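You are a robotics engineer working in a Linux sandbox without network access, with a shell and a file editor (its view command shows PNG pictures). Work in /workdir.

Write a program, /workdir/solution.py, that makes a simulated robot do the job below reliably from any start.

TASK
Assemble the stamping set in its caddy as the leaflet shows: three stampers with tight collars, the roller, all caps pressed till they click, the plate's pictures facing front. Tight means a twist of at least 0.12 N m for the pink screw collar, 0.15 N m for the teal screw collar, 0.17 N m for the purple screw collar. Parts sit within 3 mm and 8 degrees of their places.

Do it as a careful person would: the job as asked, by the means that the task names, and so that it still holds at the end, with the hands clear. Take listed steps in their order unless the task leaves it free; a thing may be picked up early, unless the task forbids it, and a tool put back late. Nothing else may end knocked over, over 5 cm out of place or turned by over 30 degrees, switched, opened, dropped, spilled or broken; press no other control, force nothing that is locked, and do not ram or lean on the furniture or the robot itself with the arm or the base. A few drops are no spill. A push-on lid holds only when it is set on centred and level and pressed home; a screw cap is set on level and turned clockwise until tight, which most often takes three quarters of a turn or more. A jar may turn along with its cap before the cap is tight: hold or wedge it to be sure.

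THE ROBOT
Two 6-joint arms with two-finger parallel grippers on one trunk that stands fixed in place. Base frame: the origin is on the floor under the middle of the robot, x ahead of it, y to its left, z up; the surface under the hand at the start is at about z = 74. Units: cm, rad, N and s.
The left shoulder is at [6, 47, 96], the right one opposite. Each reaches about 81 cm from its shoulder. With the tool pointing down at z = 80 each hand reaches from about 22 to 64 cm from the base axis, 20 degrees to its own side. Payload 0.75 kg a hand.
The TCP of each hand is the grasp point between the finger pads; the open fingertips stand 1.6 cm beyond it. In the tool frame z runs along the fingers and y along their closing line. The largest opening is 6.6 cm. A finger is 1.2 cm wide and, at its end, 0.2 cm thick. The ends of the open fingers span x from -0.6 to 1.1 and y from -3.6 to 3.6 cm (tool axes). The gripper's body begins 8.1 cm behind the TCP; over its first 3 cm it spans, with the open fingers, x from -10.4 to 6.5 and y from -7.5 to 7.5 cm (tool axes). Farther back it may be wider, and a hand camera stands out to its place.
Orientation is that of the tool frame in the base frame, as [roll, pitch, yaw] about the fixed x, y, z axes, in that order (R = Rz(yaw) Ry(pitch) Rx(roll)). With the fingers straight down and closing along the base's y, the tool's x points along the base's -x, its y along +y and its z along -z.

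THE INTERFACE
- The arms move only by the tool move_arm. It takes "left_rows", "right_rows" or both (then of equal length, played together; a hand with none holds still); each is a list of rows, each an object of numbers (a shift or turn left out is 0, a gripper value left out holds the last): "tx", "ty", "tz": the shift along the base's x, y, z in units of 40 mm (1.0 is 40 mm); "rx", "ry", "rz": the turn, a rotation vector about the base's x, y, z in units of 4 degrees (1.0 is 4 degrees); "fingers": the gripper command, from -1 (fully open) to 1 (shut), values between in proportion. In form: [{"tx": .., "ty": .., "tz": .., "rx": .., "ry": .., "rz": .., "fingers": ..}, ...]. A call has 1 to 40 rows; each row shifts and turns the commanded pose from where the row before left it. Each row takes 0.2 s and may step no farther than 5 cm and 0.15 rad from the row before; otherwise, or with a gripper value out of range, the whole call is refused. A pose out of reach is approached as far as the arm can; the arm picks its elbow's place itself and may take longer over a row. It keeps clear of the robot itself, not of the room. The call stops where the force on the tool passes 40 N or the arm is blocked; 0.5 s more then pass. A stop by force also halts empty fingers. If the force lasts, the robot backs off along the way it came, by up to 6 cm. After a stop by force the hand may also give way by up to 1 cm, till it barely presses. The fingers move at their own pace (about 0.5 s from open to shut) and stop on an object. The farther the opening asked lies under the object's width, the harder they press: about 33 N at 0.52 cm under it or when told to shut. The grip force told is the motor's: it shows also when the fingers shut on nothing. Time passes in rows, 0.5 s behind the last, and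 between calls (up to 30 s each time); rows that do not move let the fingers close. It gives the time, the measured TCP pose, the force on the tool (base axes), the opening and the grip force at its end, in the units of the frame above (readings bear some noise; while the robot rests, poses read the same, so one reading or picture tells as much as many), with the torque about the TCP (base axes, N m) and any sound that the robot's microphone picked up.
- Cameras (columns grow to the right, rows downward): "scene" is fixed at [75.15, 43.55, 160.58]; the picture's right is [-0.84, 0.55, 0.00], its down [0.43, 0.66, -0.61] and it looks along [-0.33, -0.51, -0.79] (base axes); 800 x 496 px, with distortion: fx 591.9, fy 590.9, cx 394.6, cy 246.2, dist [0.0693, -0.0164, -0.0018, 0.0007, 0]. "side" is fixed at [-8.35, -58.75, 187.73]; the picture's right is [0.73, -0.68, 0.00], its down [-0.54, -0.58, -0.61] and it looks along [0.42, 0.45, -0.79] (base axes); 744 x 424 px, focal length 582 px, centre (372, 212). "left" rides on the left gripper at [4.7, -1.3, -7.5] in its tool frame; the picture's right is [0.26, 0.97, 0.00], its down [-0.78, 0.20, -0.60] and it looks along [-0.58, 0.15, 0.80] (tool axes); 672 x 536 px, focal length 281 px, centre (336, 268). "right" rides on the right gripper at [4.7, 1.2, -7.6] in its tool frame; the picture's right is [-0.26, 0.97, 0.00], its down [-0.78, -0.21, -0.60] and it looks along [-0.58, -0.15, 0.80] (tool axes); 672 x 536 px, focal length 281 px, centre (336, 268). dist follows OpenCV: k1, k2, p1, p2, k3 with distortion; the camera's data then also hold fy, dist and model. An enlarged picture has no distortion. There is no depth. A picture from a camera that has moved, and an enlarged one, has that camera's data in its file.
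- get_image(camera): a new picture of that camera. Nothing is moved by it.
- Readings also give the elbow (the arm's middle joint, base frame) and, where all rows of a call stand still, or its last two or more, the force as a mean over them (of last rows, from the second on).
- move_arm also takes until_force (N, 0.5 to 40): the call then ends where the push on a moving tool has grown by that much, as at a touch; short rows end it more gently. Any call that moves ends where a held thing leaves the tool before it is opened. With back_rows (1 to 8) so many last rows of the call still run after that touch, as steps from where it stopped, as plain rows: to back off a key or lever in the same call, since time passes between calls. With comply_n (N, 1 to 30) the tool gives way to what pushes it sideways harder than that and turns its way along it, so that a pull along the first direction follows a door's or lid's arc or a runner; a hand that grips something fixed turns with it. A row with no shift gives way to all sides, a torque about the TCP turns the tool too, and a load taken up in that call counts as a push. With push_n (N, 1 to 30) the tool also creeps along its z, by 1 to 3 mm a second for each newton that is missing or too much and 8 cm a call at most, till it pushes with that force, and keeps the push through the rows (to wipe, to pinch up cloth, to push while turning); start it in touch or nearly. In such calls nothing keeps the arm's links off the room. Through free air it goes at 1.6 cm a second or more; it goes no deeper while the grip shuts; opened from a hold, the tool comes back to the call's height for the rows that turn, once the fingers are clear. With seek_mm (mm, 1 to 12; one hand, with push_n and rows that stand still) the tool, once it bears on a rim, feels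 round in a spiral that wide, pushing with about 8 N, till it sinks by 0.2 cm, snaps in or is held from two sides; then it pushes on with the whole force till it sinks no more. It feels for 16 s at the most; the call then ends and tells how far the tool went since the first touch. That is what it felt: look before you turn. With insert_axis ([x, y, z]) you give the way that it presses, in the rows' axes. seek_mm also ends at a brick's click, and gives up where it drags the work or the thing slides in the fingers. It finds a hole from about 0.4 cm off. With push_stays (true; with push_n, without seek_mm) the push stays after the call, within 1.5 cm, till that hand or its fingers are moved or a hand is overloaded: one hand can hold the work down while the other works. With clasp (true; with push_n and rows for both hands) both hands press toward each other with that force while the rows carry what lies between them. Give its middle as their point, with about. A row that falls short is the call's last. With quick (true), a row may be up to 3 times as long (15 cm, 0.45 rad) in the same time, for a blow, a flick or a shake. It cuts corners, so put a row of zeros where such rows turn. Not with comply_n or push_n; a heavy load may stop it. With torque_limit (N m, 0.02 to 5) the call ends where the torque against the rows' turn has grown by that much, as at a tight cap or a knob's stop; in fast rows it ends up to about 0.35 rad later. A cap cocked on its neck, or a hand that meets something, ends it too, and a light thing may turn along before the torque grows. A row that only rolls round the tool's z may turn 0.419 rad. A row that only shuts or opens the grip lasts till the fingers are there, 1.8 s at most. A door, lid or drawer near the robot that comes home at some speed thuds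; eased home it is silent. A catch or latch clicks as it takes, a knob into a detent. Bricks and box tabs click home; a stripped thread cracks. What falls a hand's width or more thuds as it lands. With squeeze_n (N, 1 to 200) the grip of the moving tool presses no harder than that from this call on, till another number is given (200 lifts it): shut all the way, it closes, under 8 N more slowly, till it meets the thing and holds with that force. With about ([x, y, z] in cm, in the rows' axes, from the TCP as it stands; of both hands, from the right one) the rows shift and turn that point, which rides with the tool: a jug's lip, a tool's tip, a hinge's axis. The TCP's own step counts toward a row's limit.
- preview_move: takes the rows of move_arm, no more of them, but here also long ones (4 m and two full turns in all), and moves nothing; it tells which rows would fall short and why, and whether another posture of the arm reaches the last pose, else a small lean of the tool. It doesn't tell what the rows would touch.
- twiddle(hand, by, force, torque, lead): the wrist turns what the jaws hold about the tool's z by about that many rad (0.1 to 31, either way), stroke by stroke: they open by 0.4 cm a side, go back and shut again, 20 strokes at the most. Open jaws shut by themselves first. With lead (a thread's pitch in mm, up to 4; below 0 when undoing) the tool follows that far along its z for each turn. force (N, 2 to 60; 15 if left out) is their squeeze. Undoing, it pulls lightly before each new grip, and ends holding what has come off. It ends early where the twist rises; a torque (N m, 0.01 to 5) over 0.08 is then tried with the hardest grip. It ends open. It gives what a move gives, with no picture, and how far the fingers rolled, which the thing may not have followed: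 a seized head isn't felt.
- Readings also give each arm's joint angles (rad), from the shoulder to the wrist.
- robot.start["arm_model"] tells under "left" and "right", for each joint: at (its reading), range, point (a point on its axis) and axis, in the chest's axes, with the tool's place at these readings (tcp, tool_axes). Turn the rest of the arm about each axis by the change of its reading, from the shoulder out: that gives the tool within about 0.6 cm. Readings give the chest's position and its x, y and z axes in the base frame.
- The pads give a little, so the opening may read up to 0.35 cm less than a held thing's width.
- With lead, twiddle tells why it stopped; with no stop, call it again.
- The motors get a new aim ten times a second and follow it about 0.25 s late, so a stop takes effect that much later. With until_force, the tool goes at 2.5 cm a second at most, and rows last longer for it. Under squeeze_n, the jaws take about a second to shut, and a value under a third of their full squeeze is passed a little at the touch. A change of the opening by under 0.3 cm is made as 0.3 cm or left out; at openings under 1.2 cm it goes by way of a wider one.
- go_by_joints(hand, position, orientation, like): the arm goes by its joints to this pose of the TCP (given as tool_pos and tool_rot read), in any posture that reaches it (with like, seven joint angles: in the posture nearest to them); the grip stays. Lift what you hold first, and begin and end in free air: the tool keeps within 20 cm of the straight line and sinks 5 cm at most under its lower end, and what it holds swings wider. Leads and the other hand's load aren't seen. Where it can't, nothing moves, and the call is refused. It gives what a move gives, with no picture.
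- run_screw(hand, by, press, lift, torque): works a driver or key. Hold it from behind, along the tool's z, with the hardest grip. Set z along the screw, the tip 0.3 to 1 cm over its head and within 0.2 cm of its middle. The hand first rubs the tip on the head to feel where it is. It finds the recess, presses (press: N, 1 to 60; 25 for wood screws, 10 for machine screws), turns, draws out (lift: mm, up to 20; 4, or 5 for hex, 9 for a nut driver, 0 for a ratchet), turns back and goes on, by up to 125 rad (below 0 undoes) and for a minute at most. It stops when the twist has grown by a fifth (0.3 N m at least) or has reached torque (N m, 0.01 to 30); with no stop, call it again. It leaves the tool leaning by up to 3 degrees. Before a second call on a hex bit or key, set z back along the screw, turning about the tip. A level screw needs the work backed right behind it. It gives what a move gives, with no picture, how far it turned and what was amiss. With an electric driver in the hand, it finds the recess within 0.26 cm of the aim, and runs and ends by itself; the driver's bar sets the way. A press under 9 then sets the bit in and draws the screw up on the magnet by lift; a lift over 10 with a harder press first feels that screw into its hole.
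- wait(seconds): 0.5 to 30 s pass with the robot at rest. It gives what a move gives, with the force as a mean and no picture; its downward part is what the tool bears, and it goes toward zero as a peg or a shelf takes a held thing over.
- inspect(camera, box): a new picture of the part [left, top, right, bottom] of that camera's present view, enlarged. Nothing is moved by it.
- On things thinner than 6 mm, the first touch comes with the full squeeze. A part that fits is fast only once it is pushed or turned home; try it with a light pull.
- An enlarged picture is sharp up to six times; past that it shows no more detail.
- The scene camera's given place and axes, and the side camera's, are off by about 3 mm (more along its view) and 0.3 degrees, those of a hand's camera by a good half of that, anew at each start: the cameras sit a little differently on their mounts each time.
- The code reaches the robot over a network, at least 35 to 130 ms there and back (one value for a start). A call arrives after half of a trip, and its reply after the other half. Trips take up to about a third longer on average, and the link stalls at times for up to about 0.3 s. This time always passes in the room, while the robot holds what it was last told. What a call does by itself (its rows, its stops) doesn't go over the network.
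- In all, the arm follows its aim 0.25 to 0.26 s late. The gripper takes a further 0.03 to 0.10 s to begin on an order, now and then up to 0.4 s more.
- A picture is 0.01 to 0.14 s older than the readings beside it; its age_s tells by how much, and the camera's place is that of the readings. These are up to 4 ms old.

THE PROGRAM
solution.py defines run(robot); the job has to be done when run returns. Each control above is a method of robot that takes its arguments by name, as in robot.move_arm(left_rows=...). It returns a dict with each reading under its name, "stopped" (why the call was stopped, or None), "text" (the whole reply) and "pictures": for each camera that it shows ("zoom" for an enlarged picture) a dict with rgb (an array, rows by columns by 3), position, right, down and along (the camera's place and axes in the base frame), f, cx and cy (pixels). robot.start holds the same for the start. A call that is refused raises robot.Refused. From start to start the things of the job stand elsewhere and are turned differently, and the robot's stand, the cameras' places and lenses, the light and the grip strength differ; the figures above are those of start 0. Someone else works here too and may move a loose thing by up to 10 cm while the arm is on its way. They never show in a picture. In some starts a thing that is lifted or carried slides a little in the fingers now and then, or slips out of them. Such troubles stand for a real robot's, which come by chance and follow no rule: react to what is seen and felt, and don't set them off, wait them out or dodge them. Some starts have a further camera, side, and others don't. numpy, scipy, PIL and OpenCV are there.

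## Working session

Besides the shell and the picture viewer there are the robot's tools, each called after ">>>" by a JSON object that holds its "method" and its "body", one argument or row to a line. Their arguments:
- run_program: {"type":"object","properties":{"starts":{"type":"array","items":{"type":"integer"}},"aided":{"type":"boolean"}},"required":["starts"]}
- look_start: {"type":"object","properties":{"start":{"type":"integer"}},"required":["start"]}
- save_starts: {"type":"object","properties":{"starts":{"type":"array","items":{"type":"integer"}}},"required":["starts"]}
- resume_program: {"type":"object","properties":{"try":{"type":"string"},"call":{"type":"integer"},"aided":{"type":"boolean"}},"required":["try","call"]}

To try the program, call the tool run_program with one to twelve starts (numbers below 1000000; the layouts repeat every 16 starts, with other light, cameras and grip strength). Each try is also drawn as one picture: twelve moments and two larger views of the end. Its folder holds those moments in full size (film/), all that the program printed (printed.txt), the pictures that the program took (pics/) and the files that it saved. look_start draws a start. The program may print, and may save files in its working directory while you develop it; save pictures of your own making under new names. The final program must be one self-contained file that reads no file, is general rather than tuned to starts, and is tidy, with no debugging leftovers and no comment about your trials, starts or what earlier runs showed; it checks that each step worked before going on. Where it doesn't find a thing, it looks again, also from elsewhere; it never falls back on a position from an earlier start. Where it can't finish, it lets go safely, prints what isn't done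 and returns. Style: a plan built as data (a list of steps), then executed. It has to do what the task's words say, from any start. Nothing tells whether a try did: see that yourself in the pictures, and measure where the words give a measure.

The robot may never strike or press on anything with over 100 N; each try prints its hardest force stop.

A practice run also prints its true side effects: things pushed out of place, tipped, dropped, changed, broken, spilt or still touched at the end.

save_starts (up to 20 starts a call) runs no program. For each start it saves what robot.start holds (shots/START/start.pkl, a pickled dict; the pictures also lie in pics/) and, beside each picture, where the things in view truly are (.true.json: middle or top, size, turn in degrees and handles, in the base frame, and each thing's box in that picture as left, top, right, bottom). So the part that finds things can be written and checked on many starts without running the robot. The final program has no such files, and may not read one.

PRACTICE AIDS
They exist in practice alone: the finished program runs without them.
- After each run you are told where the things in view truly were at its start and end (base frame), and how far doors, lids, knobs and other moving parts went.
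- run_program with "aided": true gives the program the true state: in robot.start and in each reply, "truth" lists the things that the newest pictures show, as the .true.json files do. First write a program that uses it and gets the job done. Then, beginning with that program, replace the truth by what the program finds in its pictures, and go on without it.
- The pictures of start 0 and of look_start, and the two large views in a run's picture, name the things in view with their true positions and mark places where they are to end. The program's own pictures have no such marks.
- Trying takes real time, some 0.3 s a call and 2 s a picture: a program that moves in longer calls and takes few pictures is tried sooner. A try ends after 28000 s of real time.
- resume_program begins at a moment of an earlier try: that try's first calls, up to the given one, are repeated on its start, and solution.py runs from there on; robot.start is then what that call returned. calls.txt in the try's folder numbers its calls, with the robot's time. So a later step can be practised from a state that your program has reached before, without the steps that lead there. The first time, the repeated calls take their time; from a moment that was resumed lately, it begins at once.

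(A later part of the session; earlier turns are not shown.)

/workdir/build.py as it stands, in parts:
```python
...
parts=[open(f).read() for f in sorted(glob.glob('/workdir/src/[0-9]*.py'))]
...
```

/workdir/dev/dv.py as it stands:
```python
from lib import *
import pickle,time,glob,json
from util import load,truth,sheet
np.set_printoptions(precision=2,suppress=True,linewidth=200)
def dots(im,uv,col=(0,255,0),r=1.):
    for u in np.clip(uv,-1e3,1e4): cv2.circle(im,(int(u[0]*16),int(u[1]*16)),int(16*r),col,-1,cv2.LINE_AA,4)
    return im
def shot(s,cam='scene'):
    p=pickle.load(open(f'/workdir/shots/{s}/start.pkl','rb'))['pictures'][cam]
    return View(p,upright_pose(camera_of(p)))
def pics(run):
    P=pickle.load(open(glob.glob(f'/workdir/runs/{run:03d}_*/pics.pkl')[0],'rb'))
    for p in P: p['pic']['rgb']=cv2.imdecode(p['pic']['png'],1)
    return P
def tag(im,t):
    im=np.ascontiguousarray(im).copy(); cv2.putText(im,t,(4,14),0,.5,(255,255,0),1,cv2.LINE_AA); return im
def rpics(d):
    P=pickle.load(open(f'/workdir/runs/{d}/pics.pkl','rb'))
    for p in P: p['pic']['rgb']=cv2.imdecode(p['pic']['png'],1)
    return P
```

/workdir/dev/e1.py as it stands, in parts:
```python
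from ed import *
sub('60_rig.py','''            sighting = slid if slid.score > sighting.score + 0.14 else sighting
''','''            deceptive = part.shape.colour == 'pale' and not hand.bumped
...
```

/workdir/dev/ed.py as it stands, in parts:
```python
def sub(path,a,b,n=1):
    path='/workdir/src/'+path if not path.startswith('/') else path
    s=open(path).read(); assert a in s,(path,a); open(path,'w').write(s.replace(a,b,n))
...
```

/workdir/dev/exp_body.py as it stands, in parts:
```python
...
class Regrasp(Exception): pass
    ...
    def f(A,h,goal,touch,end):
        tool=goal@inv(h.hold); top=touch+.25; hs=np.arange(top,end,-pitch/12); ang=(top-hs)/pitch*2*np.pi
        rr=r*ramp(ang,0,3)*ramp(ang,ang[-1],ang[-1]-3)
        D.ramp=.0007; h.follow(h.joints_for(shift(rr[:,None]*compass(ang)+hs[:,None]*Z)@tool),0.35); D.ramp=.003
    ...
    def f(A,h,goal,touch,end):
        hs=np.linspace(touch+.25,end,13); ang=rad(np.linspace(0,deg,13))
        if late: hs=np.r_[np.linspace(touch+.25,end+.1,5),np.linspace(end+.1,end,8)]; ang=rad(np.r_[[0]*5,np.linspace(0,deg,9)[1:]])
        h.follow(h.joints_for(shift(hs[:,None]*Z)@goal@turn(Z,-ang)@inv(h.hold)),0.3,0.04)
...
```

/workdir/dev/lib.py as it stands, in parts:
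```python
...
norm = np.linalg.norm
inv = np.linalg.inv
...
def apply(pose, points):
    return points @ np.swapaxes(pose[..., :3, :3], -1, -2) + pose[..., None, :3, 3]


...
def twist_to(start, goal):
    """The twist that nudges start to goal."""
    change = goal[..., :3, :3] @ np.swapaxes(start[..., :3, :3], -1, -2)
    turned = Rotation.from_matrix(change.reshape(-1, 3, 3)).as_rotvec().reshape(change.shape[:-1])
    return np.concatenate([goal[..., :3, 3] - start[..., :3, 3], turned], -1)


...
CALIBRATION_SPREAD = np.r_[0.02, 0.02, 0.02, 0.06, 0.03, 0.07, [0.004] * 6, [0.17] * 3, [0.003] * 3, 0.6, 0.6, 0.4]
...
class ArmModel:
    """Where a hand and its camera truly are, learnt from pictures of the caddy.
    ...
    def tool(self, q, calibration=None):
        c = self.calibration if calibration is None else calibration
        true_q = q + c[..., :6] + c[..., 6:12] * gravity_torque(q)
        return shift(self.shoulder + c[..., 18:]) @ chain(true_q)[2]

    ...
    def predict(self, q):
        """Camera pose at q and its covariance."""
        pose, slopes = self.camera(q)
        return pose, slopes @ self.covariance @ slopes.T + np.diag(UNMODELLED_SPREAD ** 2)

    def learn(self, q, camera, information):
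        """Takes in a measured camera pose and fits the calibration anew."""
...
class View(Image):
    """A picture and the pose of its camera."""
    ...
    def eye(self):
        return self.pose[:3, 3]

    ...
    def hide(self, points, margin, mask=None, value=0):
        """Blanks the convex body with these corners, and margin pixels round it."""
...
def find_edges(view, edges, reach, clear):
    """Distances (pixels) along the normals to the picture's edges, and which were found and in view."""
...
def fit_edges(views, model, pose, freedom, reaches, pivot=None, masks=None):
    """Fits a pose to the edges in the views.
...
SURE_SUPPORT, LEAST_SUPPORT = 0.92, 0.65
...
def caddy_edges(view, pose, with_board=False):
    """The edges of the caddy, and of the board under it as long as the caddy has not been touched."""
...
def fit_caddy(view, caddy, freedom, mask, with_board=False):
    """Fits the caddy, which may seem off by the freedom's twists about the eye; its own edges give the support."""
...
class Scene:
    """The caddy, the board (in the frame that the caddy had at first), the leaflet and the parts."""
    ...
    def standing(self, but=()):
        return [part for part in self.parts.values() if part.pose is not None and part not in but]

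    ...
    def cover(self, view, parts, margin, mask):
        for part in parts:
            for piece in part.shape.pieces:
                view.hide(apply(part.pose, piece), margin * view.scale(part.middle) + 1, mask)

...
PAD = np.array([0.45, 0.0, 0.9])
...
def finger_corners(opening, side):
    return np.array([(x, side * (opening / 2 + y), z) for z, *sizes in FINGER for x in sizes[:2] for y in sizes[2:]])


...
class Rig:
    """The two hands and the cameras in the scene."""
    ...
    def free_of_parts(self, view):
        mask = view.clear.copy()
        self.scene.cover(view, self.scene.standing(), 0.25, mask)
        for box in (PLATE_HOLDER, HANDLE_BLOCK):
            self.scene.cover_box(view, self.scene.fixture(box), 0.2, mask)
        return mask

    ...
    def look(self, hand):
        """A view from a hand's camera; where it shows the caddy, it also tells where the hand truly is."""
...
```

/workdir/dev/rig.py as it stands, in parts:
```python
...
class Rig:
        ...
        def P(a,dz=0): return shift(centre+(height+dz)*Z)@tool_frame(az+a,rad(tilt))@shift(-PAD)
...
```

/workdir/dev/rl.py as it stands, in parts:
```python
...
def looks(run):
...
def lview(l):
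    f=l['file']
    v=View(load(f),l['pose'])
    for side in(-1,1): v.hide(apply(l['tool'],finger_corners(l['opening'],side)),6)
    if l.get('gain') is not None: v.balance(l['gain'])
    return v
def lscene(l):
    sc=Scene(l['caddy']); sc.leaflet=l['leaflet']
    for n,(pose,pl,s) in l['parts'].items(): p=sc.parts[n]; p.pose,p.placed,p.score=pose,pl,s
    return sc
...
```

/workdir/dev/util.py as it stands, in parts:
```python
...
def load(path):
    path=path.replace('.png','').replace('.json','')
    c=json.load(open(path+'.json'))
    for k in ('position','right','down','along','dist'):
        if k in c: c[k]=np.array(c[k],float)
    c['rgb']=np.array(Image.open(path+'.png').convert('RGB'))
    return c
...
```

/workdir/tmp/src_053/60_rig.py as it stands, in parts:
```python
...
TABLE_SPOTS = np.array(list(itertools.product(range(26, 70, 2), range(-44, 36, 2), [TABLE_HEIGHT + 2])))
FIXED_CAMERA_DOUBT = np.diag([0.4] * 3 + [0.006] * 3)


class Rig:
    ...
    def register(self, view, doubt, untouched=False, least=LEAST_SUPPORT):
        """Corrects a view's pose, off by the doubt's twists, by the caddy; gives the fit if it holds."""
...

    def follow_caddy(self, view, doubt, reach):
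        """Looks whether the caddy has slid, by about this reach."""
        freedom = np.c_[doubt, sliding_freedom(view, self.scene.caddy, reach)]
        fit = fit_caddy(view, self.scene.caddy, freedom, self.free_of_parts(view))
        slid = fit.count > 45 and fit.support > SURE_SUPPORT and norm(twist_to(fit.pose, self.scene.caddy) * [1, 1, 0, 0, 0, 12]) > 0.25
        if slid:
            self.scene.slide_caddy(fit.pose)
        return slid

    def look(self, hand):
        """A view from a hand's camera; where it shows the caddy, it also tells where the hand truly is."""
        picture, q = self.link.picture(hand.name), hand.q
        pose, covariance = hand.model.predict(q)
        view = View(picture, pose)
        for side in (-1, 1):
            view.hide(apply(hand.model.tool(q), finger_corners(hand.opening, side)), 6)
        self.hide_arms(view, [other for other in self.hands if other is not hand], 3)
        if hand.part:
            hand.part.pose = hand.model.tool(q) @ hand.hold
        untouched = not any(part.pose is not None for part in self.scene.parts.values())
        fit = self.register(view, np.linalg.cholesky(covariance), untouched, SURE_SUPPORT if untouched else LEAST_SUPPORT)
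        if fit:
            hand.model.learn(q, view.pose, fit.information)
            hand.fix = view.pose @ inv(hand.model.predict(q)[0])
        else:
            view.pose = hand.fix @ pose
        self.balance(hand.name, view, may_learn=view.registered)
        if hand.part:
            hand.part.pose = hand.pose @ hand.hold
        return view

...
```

View /workdir/tmp/a.png

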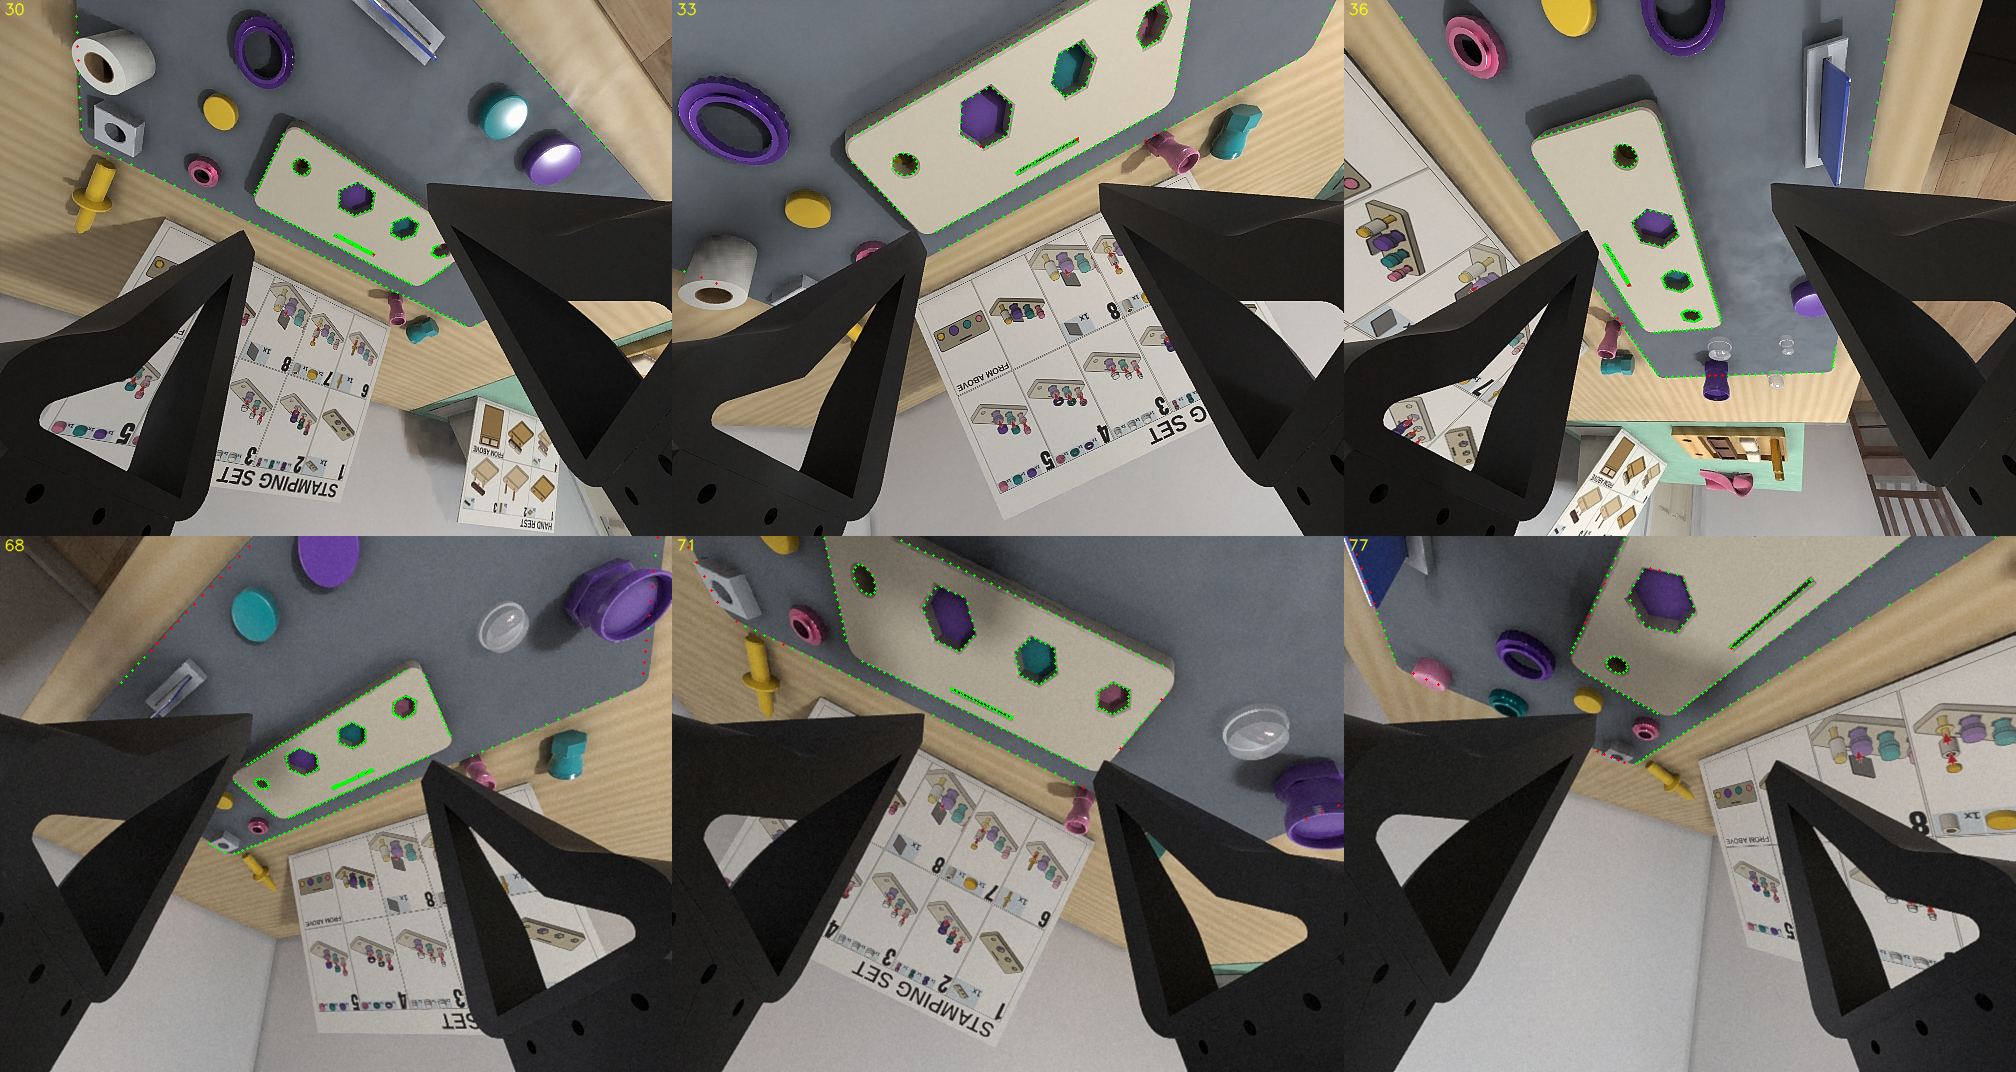

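```bash
cd /workdir/dev; cat > cg.py <<'E'
from rl import *
import sys
np.set_printoptions(precision=2,suppress=True,linewidth=200)
run=sys.argv[1]; L=looks(run); d=glob.glob(f'/workdir/runs/{run}*')[0]
st=pickle.load(open(sorted(glob.glob(d+'/state*.pkl'),key=lambda f:int(f.split('_')[-1][:-4]))[-1],'rb'))
for (h,m),name in zip(st[1],('left','right')):
    M=ArmModel(m['shoulder'],m['mount']); print(name,'final calib/spread',m['calibration']/CALIBRATION_SPREAD)
    rows=[]
    for l in L:
        if l['hand']!=name or l['n']>int(sys.argv[2]): continue
        v=lview(l); sc=lscene(l); mask=v.clear.copy(); sc.cover(v,sc.standing(),0.25,mask)
        cad=L[0]['caddy']
        best=None
        for k in (1,2):
            v.pose=l['pose']
            for it in range(2):
                fit=fit_caddy(v,cad,np.diag([.7]*3+[.03]*3)*k,mask,True)
                v.pose=cad@inv(fit.pose)@v.pose
            if best is None or fit.support>best[0].support: best=(fit,v.pose)
        fit,pose=best
        if fit.count<40 or fit.support<.85: continue
        e=twist_to(l['pose'],pose); rows.append((l,pose,fit)); M.learn(l['q'],pose,fit.information)
    print('free calib/spread',M.calibration/CALIBRATION_SPREAD)
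    M0=ArmModel(m['shoulder'],m['mount'])
    for l,pose,fit in rows:
        e=twist_to(l['pose'],pose); r=twist_to(M.predict(l['q'])[0],pose); p=twist_to(M0.predict(l['q'])[0],pose)
        print(l['n'],fit.count,'%.2f'%fit.support,'vs used',e[:3],np.degrees(e[3:]).round(1),'resid',r[:3],np.degrees(r[3:]).round(1),'vs read',p[:3].round(1),np.degrees(p[3:]).round(1))
E
python cg.py 055_start2006 300
```

```text
left final calib/spread [ 0.24  0.33  0.74  0.04 -1.84 -0.79 -0.    0.13 -1.13  1.17 -0.17  0.   -0.5  -0.62 -2.26 -0.62  0.11  0.03 -1.92 -1.69  1.79]
free calib/spread [ 0.15  0.51 -0.68  0.02 -2.1  -0.7  -0.   -0.08  0.4   0.74  0.38  0.   -0.42 -0.41 -0.99 -0.4  -0.23  0.01 -2.18 -0.92  0.69]
10 231 1.00 vs used [-0.32  0.95 -1.07] [-1.5 -1.4 -0.9] resid [-0.02 -0.02 -0.06] [ 0.1 -0.1  0. ] vs read [-0.7 -1.5  0.1] [-2.9 -2.2  3. ]
13 227 1.00 vs used [-0.45  1.16 -0.78] [-0.9 -1.3 -0.8] resid [ 0.03 -0.02  0.03] [0.  0.1 0. ] vs read [-0.5 -1.4  0.6] [-3.4 -1.7  2.5]
16 211 0.98 vs used [-0.43  1.12 -0.96] [-1.6 -1.4 -0.9] resid [-0.02  0.01 -0.04] [-0.1 -0.1 -0.1] vs read [-0.8 -1.1  0.1] [-2.9 -2.5  2.9]
19 157 0.96 vs used [-0.26  1.44 -0.87] [-0.6 -2.3  0.8] resid [-0.06 -0.02  0.05] [ 0.1  0.  -0. ] vs read [-0.7 -1.1  0.5] [-2.4 -1.4  3.7]
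22 89 1.00 vs used [-0.3   0.6  -0.66] [-1.4 -1.3 -0.9] resid [-0.03 -0.05 -0.01] [ 0.1 -0.1  0.1] vs read [-0.2 -1.2  0.3] [-2.  -2.9  3. ]
25 168 0.99 vs used [-0.08  0.6  -0.74] [-1.4 -1.1 -0.9] resid [ 0.02  0.06 -0.1 ] [-0.1 -0.  -0.1] vs read [-0.9 -1.2  0.1] [-3.5 -1.6  2.8]
50 240 0.98 vs used [-0.23  0.41 -0.8 ] [-0.8 -1.  -0.5] resid [-0.03 -0.08  0.03] [-0.1  0.1  0. ] vs read [-0.3 -1.3  0.4] [-2.4 -2.6  3. ]
53 87 1.00 vs used [-0.16  0.74 -0.3 ] [ 0.  -0.7 -0.2] resid [ 0.2  -0.05  0.53] [0.2 0.8 0.2] vs read [-0.3 -1.1  1.1] [-2.5 -1.8  2.8]
56 61 0.98 vs used [-0.18  0.48 -0.59] [-0.9 -1.  -0.6] resid [ 0.09 -0.08  0.13] [-0.1  0.3 -0.1] vs read [-0.2 -1.1  0.3] [-1.4 -3.   2.9]
59 109 1.00 vs used [-0.01  0.42 -0.88] [-0.8 -0.8 -0.6] resid [ 0.   -0.02 -0.07] [-0.1 -0.  -0. ] vs read [-0.8 -1.1  0. ] [-2.2 -2.9  3. ]
62 233 1.00 vs used [-0.1   0.61 -0.51] [-0.8 -0.6 -0.5] resid [ 0.05  0.1  -0.04] [-0.  0. -0.] vs read [-0.8 -1.4  0.1] [-3.2 -1.8  3. ]
65 130 0.99 vs used [-0.    0.39 -0.45] [-0.9 -0.5 -0.5] resid [ 0.13 -0.   -0.  ] [ 0.   0.4 -0.1] vs read [-0.5 -1.3  0.4] [-3.3 -1.4  2.7]
68 232 1.00 vs used [-0.12  0.39 -0.56] [-0.7 -0.7 -0.5] resid [-0.01 -0.07 -0.03] [ 0.1 -0.1  0.1] vs read [-0.7 -1.5  0.1] [-2.7 -2.3  3. ]
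71 227 1.00 vs used [-0.11  0.3  -0.3 ] [-0.6 -0.6 -0.4] resid [ 0.02 -0.05  0.07] [0.  0.1 0.1] vs read [-0.5 -1.4  0.6] [-3.4 -1.7  2.5]
74 209 0.99 vs used [-0.06  0.24 -0.5 ] [-0.7 -0.7 -0.4] resid [ 0.01  0.01 -0.06] [-0.1 -0.   0.1] vs read [-0.8 -1.1  0.1] [-2.8 -2.5  3. ]
77 146 0.97 vs used [-0.1   0.14 -0.25] [-0.5 -0.6 -0.3] resid [-0.03 -0.03  0.08] [0.2 0.  0.1] vs read [-0.7 -1.1  0.5] [-2.4 -1.3  3.8]
80 98 0.98 vs used [-0.24  0.28 -0.4 ] [-0.6 -0.9 -0.4] resid [-0.05 -0.02  0.01] [ 0.  -0.2  0.1] vs read [-0.2 -1.2  0.3] [-2.  -3.1  3. ]
83 165 0.98 vs used [-0.02  0.28 -0.43] [-0.7 -0.6 -0.5] resid [ 0.04  0.04 -0.07] [-0.1 -0.  -0.1] vs read [-0.9 -1.2  0.1] [-3.4 -1.6  2.7]
194 137 0.99 vs used [-0.08  0.3  -0.16] [-0.4 -0.5 -0.6] resid [-0.01  0.01  0.02] [ 0.  -0.   0.1] vs read [-0.9 -1.5  0.5] [-4.3 -1.3  0.5]
203 130 0.98 vs used [-0.06  0.33 -0.2 ] [-0.4 -0.6 -0.6] resid [-0.03  0.06 -0.01] [ 0.  -0.1  0. ] vs read [-0.9 -1.5  0.4] [-4.4 -1.3  0.3]
210 130 0.96 vs used [-0.04  0.3  -0.19] [-0.3 -0.6 -0.5] resid [-0.02  0.01 -0.01] [ 0.1 -0.1  0.1] vs read [-0.9 -1.5  0.4] [-4.3 -1.3  0.5]
218 134 1.00 vs used [-0.07  0.29 -0.15] [-0.3 -0.5 -0.6] resid [-0.03  0.01  0.05] [ 0.1 -0.1  0.1] vs read [-0.9 -1.5  0.5] [-4.3 -1.2  0.4]
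243 61 0.97 vs used [ 0.06  0.16 -0.2 ] [-0.2 -0.7  0.2] resid [-0.02 -0.04  0.1 ] [0.1 0.3 0.2] vs read [-0.6 -0.7  0.4] [-0.5 -1.1  4.8]
252 59 0.98 vs used [ 0.11  0.22 -0.26] [-0.2 -0.9 -0. ] resid [0.02 0.02 0.04] [ 0.1  0.  -0. ] vs read [-0.6 -0.6  0.3] [-0.4 -1.2  4.5]
256 61 1.00 vs used [ 0.04  0.21 -0.24] [-0.2 -1.   0.1] resid [-0.04  0.01  0.06] [ 0.1 -0.1  0.1] vs read [-0.6 -0.6  0.4] [-0.4 -1.3  4.6]
261 63 0.98 vs used [ 0.11  0.22 -0.23] [-0.2 -0.9 -0. ] resid [0.04 0.02 0.02] [ 0.1  0.  -0. ] vs read [-0.6 -0.6  0.3] [-0.4 -1.2  4.5]
270 48 1.00 vs used [ 0.1   0.2  -0.25] [-0.2 -1.1 -0. ] resid [-0.01  0.01  0.  ] [ 0.1 -0.1 -0. ] vs read [-0.6 -0.5  0.3] [-0.3 -1.3  4.6]
275 55 0.98 vs used [ 0.12  0.19 -0.26] [-0.3 -1.  -0.1] resid [ 0.03  0.02 -0.02] [ 0.  -0.1 -0.2] vs read [-0.6 -0.5  0.3] [-0.3 -1.2  4.4]
279 62 0.98 vs used [ 0.09  0.2  -0.2 ] [-0.1 -0.9  0. ] resid [-0.    0.01  0.08] [ 0.2 -0.   0.1] vs read [-0.6 -0.5  0.4] [-0.2 -1.1  4.7]
284 63 0.97 vs used [ 0.14  0.2  -0.33] [-0.4 -0.9 -0.1] resid [ 0.05 -0.01 -0.07] [-0.1  0.  -0.1] vs read [-0.5 -0.5  0.2] [-0.3 -1.   4.5]
293 56 1.00 vs used [ 0.12  0.2  -0.24] [-0.2 -1.  -0.1] resid [-0.    0.01  0.  ] [ 0.  -0.1 -0.1] vs read [-0.6 -0.5  0.3] [-0.2 -1.1  4.5]
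297 64 0.98 vs used [ 0.12  0.22 -0.21] [-0.1 -0.9 -0. ] resid [-0.    0.02  0.06] [ 0.1  0.  -0.1] vs read [-0.6 -0.5  0.4] [-0.2 -1.   4.6]
right final calib/spread [ 1.45 -0.06  0.09 -1.44  0.49 -0.22  0.    0.06  0.15  0.09  0.19 -0.    0.36  0.16  0.39 -0.46  0.45 -0.01  1.19 -0.19 -0.1 ]
free calib/spread [ 1.48 -0.22  0.18 -1.45  0.45 -0.2   0.    0.06  0.31  0.2   0.52 -0.    0.47  0.08  0.68 -0.63  0.22 -0.    1.31 -0.1  -0.02]
30 208 1.00 vs used [0.   0.01 0.01] [-0.  0. -0.] resid [-0.01 -0.   -0.04] [-0.  0.  0.] vs read [ 0.4 -0.3 -0.3] [-4.4 -2.6  3.1]
33 222 0.99 vs used [0.02 0.04 0.05] [-0.1  0.1 -0. ] resid [0.   0.04 0.12] [-0.2  0.1 -0.1] vs read [-0.1  0.  -0.6] [-4.6 -2.5  3.8]
36 229 0.99 vs used [0.02 0.01 0.  ] [-0.   0.1 -0. ] resid [-0.01 -0.01 -0.01] [-0.1  0.  -0. ] vs read [ 0.5 -0.2 -0.1] [-4.6 -2.1  4. ]
39 161 1.00 vs used [0.   0.03 0.01] [-0.  0. -0.] resid [-0.05  0.02  0.04] [-0.1 -0.2  0. ] vs read [-0.   0.1 -0.6] [-4.7 -2.5  4.2]
42 71 1.00 vs used [-0.09  0.06 -0.03] [-0.1 -0.2 -0.1] resid [-0.11  0.03 -0.03] [-0.1 -0.3 -0.1] vs read [-0.2  0.  -0.7] [-4.6 -2.1  3.8]
45 184 0.99 vs used [ 0.03 -0.02 -0.01] [0.  0.1 0. ] resid [ 0.03 -0.04 -0.06] [-0.1  0.  -0. ] vs read [ 0.4 -0.1 -0.2] [-4.3 -3.   3.7]
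88 219 1.00 vs used [ 0.01 -0.04 -0.05] [ 0.1 -0.   0. ] resid [ 0.04 -0.02 -0.02] [ 0.2 -0.1  0. ] vs read [ 0.3 -0.3 -0.7] [-4.8 -1.6  3.1]
94 44 0.98 vs used [-0.1  -0.02 -0.13] [ 0.1 -0.3 -0. ] resid [-0.06  0.02 -0.09] [ 0.3 -0.4 -0. ] vs read [ 0.2 -0.2 -0.5] [-4.7 -0.4  3.8]
97 158 1.00 vs used [ 0.03 -0.    0.  ] [0. 0. 0.] resid [ 0.07  0.06 -0.01] [0. 0. 0.] vs read [ 0.8 -0.3  0. ] [-4.7 -1.7  3.5]
100 235 1.00 vs used [ 0.03 -0.07 -0.01] [0.1 0.  0.1] resid [ 0.01 -0.07 -0.03] [0.  0.2 0. ] vs read [ 0.4 -0.3 -0.4] [-3.9 -3.1  2.1]
103 135 1.00 vs used [ 0.22 -0.02  0.12] [-0.   0.6 -0. ] resid [ 0.22 -0.01  0.15] [-0.1  0.6  0. ] vs read [ 0.4 -0.  -0.4] [-4.9 -1.9  3.1]
106 226 1.00 vs used [-0.03 -0.05 -0.04] [ 0.1 -0.1  0. ] resid [-0.04 -0.06 -0.05] [ 0.1 -0.   0. ] vs read [ 0.3 -0.4 -0.5] [-4.3 -2.7  3.2]
109 222 0.99 vs used [0.   0.07 0.06] [-0.1  0.1 -0.1] resid [0.01 0.06 0.11] [-0.2  0.1 -0.1] vs read [-0.1  0.  -0.6] [-4.6 -2.5  3.8]
112 228 0.98 vs used [ 0.01 -0.01 -0.01] [0. 0. 0.] resid [ 0.02 -0.02 -0.01] [ 0.  -0.1 -0. ] vs read [ 0.5 -0.2 -0.1] [-4.5 -2.2  4.1]
115 160 1.00 vs used [-0.01  0.02  0.05] [-0.1  0.  -0.1] resid [-0.02  0.02  0.08] [-0.1 -0.1  0. ] vs read [-0.   0.1 -0.5] [-4.8 -2.4  4.2]
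118 72 1.00 vs used [-0.14  0.05 -0.03] [-0.1 -0.3 -0.1] resid [-0.13  0.02 -0.01] [-0.  -0.3 -0.1] vs read [-0.2 -0.  -0.7] [-4.5 -2.2  3.8]
121 184 0.99 vs used [ 0.01 -0.02 -0.02] [ 0.  -0.   0.1] resid [-0.01 -0.06 -0.06] [-0.  -0.1  0. ] vs read [ 0.4 -0.2 -0.2] [-4.3 -3.1  3.7]
```

```bash
cd /workdir/dev; nproc; ls -d ../runs/*/ | wc -l; ls ../runs/*/looks.pkl | sed 's/.*runs.//; s/_.*//' | sort | uniq -c | tr '\n' ' '; grep -h MOVED ../runs/055_start2011/log.txt; cat dv.py | head -40; python - <<'E'
import pickle,glob
s=pickle.load(open(glob.glob('/workdir/shots/0/start.pkl')[0],'rb')); print(s['arm_model']['left']['range'])
E
```

```text
2
191
      1 021       1 022       2 023      12 024       3 025       6 026      12 027       1 029       1 030       1 031       1 032       1 033      12 034       1 035       1 036       1 037       1 038       1 039      12 040      12 041       1 043       1 044       1 045       1 046       1 047      12 048       6 049       5 050      12 052      12 053       4 055 from lib import *
import pickle,time,glob,json
from util import load,truth,sheet
np.set_printoptions(precision=2,suppress=True,linewidth=200)
def dots(im,uv,col=(0,255,0),r=1.):
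    for u in np.clip(uv,-1e3,1e4): cv2.circle(im,(int(u[0]*16),int(u[1]*16)),int(16*r),col,-1,cv2.LINE_AA,4)
    return im
def shot(s,cam='scene'):
    p=pickle.load(open(f'/workdir/shots/{s}/start.pkl','rb'))['pictures'][cam]
    return View(p,upright_pose(camera_of(p)))
def pics(run):
    P=pickle.load(open(glob.glob(f'/workdir/runs/{run:03d}_*/pics.pkl')[0],'rb'))
    for p in P: p['pic']['rgb']=cv2.imdecode(p['pic']['png'],1)
    return P
def tag(im,t):
    im=np.ascontiguousarray(im).copy(); cv2.putText(im,t,(4,14),0,.5,(255,255,0),1,cv2.LINE_AA); return im
def rpics(d):
    P=pickle.load(open(f'/workdir/runs/{d}/pics.pkl','rb'))
    for p in P: p['pic']['rgb']=cv2.imdecode(p['pic']['png'],1)
    return P
[[-3.05433, 3.05433], [-1.81514, 1.22173], [0.0, 0.0], [0.03491, 3.10669], [-3.05433, 3.05433], [-1.8326, 2.19911], [-3.05433, 3.05433]]
```

```bash
cd /workdir/dev; cat > ch.py <<'E'
from rl import *
import sys,os,lib
from multiprocessing import Pool
cv2.setNumThreads(1)
def get(d):
    L=pickle.load(open(d+'/looks.pkl','rb'))
    F=sorted([f for f in glob.glob(d+'/pics/*.png') if f.endswith(('left.png','right.png')) and not os.path.basename(f).startswith('000')],key=lambda f:int(os.path.basename(f).split('_')[0]))
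    S=sorted(glob.glob(d+'/state*.pkl'),key=lambda f:int(f.split('_')[-1][:-4]))
    if not S or len(F)<12 or len(L)<12 or L[0]['n']>12 or 'q' not in L[0]: return
    st=pickle.load(open(S[0],'rb')); out=[]
    for l,f in zip(L[:12],F): l['file']=f
    for (h,m),name in zip(st[1],('left','right')):
        ls=[l for l in L[:12] if l['hand']==name and l['file'].endswith(name+'.png')][:6]
        out.append((name,m['shoulder'],m['mount'],[(l['file'],l['q'],l['opening']) for l in ls],L[0]['caddy']))
    return out
class H: pass
def tour(name,sh,mt,ls,cad,pics):
    R=Rig.__new__(Rig); R.scene=Scene(cad); R.caddy_touched=False; R.gains={}; h=H(); h.model=ArmModel(sh,mt); h.name=name; h.part=None; h.fix=np.eye(4); R.hands=[h]; R.link=H(); ok=''
    for (f,q,op),p in zip(ls,pics):
        h.q,h.opening=q,op; R.link.picture=lambda n:p; ok+='.x'[not R.look(h).registered]
    return h.model,ok
def reference(sh,mt,ls,cad,pics,M0):
    M=ArmModel(sh,mt); rows=[]
    for (f,q,op),p in zip(ls,pics):
        v=View(p,M0.predict(q)[0]); best=None
        for side in(-1,1): v.hide(apply(M0.tool(q),finger_corners(op,side)),6)
        for k in(1,2):
            v.pose=M0.predict(q)[0]
            for it in range(2):
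                fit=fit_edges([v],partial(caddy_edges,with_board=True),cad,np.diag([.7]*3+[.03]*3)*k,(14,10,7,5,4,3,2,2),v.eye)
                v.pose=cad@inv(fit.pose)@v.pose
            if best is None or fit.support>best[0].support: best=(fit,v.pose)
        if best[0].support>.8 and best[0].count>60: M.learn(q,best[1],best[0].information)
    return M
def work(d):
    g=get(d); res=[]
    for name,sh,mt,ls,cad in g or []:
        if len(ls)<5: continue
        pics=[load(f) for f,_,_ in ls]; t=time.time(); M,ok=tour(name,sh,mt,ls,cad,pics); t=time.time()-t
        Rf=reference(sh,mt,ls,cad,pics,M)
        e=np.array([twist_to(M.predict(q)[0],Rf.predict(q)[0]) for _,q,_ in ls])
        res.append((d[-14:],name,ok,len(Rf.sightings),norm(e[:,:3],axis=1).mean(),np.degrees(norm(e[:,3:],axis=1).mean()),t))
    return res
if __name__=='__main__':
    D=[os.path.dirname(f) for f in sorted(glob.glob('/workdir/runs/*/looks.pkl'))]; seen={}
    for d in D: seen[d.split('start')[-1]]=d
    with Pool(2) as P: R=sum(P.map(work,list(seen.values()),1),[])
    e=np.array([r[4:] for r in R]); print(len(R),'pos pct',np.percentile(e[:,0],[50,90,97,100]),'deg',np.percentile(e[:,1],[50,90,97,100]),'t',e[:,2].mean(),'unreg',sum(r[2].count('x') for r in R))
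    for r in R:
        if r[4]>.12 or r[2].count('x')>1: print(*r[:4],'%.2f %.2f'%r[4:6])
E
export OMP_NUM_THREADS=1 OPENBLAS_NUM_THREADS=1; time python ch.py
```

```text
178 pos pct [0.02 0.05 0.15 1.07] deg [0.04 0.09 0.24 2.04] t 0.16553879319951775 unreg 14
ns/025_start38 left ...... 6 0.16 0.34
ns/025_start39 left .....x 6 0.13 0.09
ns/040_start86 left ...... 6 0.16 0.33
s/050_start158 left x.x... 2 0.29 0.57
s/052_start166 left ...... 6 0.31 0.65
s/053_start199 left ....xx 5 0.18 0.26
/055_start2006 left .xxx.. 6 1.07 2.04
real	0m48.045s
user	1m32.343s
sys	0m1.627s
```

```bash
cd /workdir/dev; cat ed.py; python - <<'E'
from ed import *
sub('60_rig.py','''        untouched = not any(part.pose is not None for part in self.scene.parts.values())
        fit = self.register(view, np.linalg.cholesky(covariance), untouched, SURE_SUPPORT if untouched else LEAST_SUPPORT)
''','''        if self.scene.standing():
            fit = self.register(view, np.linalg.cholesky(covariance))
        else:
            fit = self.register_freely(view, covariance)
''')
sub('60_rig.py','''    def follow_caddy(self''','''    def register_freely(self, view, covariance):
        """Registers a view for calibration, with a wide doubt and over again, lest it take on an earlier view's error."""
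        expected, doubt = view.pose, np.linalg.cholesky(covariance + CALIBRATION_DOUBT ** 2)
        for least in (LEAST_SUPPORT, LEAST_SUPPORT, SURE_SUPPORT):
            fit = self.register(view, doubt, True, least)
        if not fit:
            view.pose, view.registered = expected, False
        return fit

    def follow_caddy(self''')
sub('60_rig.py','''FIXED_CAMERA_DOUBT = np.diag([0.4] * 3 + [0.006] * 3)
''','''FIXED_CAMERA_DOUBT, CALIBRATION_DOUBT = np.diag([0.4] * 3 + [0.006] * 3), np.diag([0.6] * 3 + [0.025] * 3)
''')
E
cd ..; python build.py; cd dev; export OMP_NUM_THREADS=1 OPENBLAS_NUM_THREADS=1; time python ch.py
```

```text
def sub(path,a,b,n=1):
    path='/workdir/src/'+path if not path.startswith('/') else path
    s=open(path).read(); assert a in s,(path,a); open(path,'w').write(s.replace(a,b,n))
def between(path,a,b,new):
    path='/workdir/src/'+path if not path.startswith('/') else path
    s=open(path).read(); i=s.index(a); j=s.index(b,i) if b else len(s); open(path,'w').write(s[:i]+new+s[j:])
178 pos pct [0.   0.01 0.02 0.14] deg [0.01 0.01 0.03 0.24] t 0.4948131904173433 unreg 10
s/048_start151 left ....xx 5 0.09 0.19
s/050_start158 left x.x... 2 0.14 0.24
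real	1m18.340s
user	2m27.715s
sys	0m6.142s
```

```bash
cd /workdir/dev; cat > ci.py <<'E'
from rl import *
import sys,os
from multiprocessing import Pool
cv2.setNumThreads(1)
def work(d):
    L=looks(os.path.basename(d)); res=[]
    for l in L[12:]:
        if 'file' not in l: continue
        v=lview(l); sc=lscene(l); R=Rig.__new__(Rig); R.scene=sc; sc.board=L[0]['caddy']; mask=R.free_of_parts(v)
        o,f,iv=find_edges(v,caddy_edges(v,sc.caddy),2,mask); n=iv.sum(); s=(f&(abs(o)<1.2)).sum()/max(n,25)
        if n<30: continue
        if s>.85: res.append((d[-13:],l['n'],l['held'],n,s,s,0,0)); continue
        fit=fit_caddy(v,sc.caddy,CALIBRATION_DOUBT/2,mask); pad=apply(l['tool'],PAD[None])
        e=(apply(sc.caddy@inv(fit.pose),pad)-pad)[0]
        res.append((d[-13:],l['n'],l['held'],n,s,fit.support,norm(e),norm((pad[0]-sc.caddy[:3,3]))))
    return res
if __name__=='__main__':
    D=[os.path.dirname(f) for p in sys.argv[1:] for f in sorted(glob.glob(f'/workdir/runs/{p}*/looks.pkl'))]
    with Pool(2) as P: R=sum(P.map(work,D,1),[])
    print(len(R),'low',sum(r[4]<=.85 for r in R))
    for r in R:
        if r[5]>r[4]+.12 and r[5]>.85: print(*r[:4],'%.2f -> %.2f by %.2f dist %.0f'%r[4:])
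E
export OMP_NUM_THREADS=1 OPENBLAS_NUM_THREADS=1; time python ci.py 052 053 | tail -70
```

```text
1881 low 145
052_start1007 510 None 126 0.79 -> 0.98 by 0.11 dist 8
052_start1007 745 None 31 0.00 -> 0.88 by 0.14 dist 14
/052_start163 266 pink barrel 61 0.70 -> 0.87 by 0.17 dist 12
/052_start163 1141 None 115 0.79 -> 0.96 by 0.23 dist 11
/052_start164 1293 None 45 0.84 -> 0.98 by 0.23 dist 15
/052_start164 1481 plate 31 0.84 -> 1.00 by 0.03 dist 9
/052_start164 1696 plate 31 0.84 -> 1.00 by 0.04 dist 7
/052_start166 168 pink barrel 68 0.72 -> 0.91 by 0.13 dist 12
/052_start166 171 pink barrel 60 0.62 -> 0.97 by 0.18 dist 12
/053_start195 950 None 51 0.43 -> 1.00 by 0.14 dist 13
/053_start195 977 purple cap 92 0.73 -> 0.99 by 0.12 dist 9
/053_start195 986 purple cap 79 0.67 -> 1.00 by 0.13 dist 8
/053_start195 995 purple cap 79 0.66 -> 1.00 by 0.15 dist 8
/053_start195 1000 purple cap 85 0.71 -> 0.99 by 0.12 dist 8
/053_start199 1130 None 30 0.77 -> 0.97 by 0.12 dist 36
/053_start200 1005 teal cap 55 0.73 -> 0.93 by 0.19 dist 9
/053_start201 823 None 36 0.72 -> 0.93 by 0.02 dist 14
/053_start201 1184 None 64 0.73 -> 1.00 by 0.02 dist 15
/053_start201 1277 roll 85 0.74 -> 0.87 by 0.09 dist 17
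/053_start201 1286 roll 85 0.67 -> 0.87 by 0.08 dist 16
/053_start201 1299 None 85 0.79 -> 0.93 by 0.06 dist 17
/053_start201 1412 None 36 0.75 -> 1.00 by 0.18 dist 11
/053_start205 1152 roll 39 0.82 -> 1.00 by 0.05 dist 16
/053_start205 1161 roll 39 0.82 -> 1.00 by 0.05 dist 16
/053_start205 1227 None 70 0.74 -> 0.99 by 0.12 dist 18
/053_start206 1242 end cap 100 0.75 -> 0.89 by 0.05 dist 15
/053_start206 1251 end cap 99 0.76 -> 0.88 by 0.04 dist 15
/053_start206 1257 None 99 0.81 -> 0.95 by 0.04 dist 16
real	1m28.422s
user	2m35.586s
sys	0m11.138s
```

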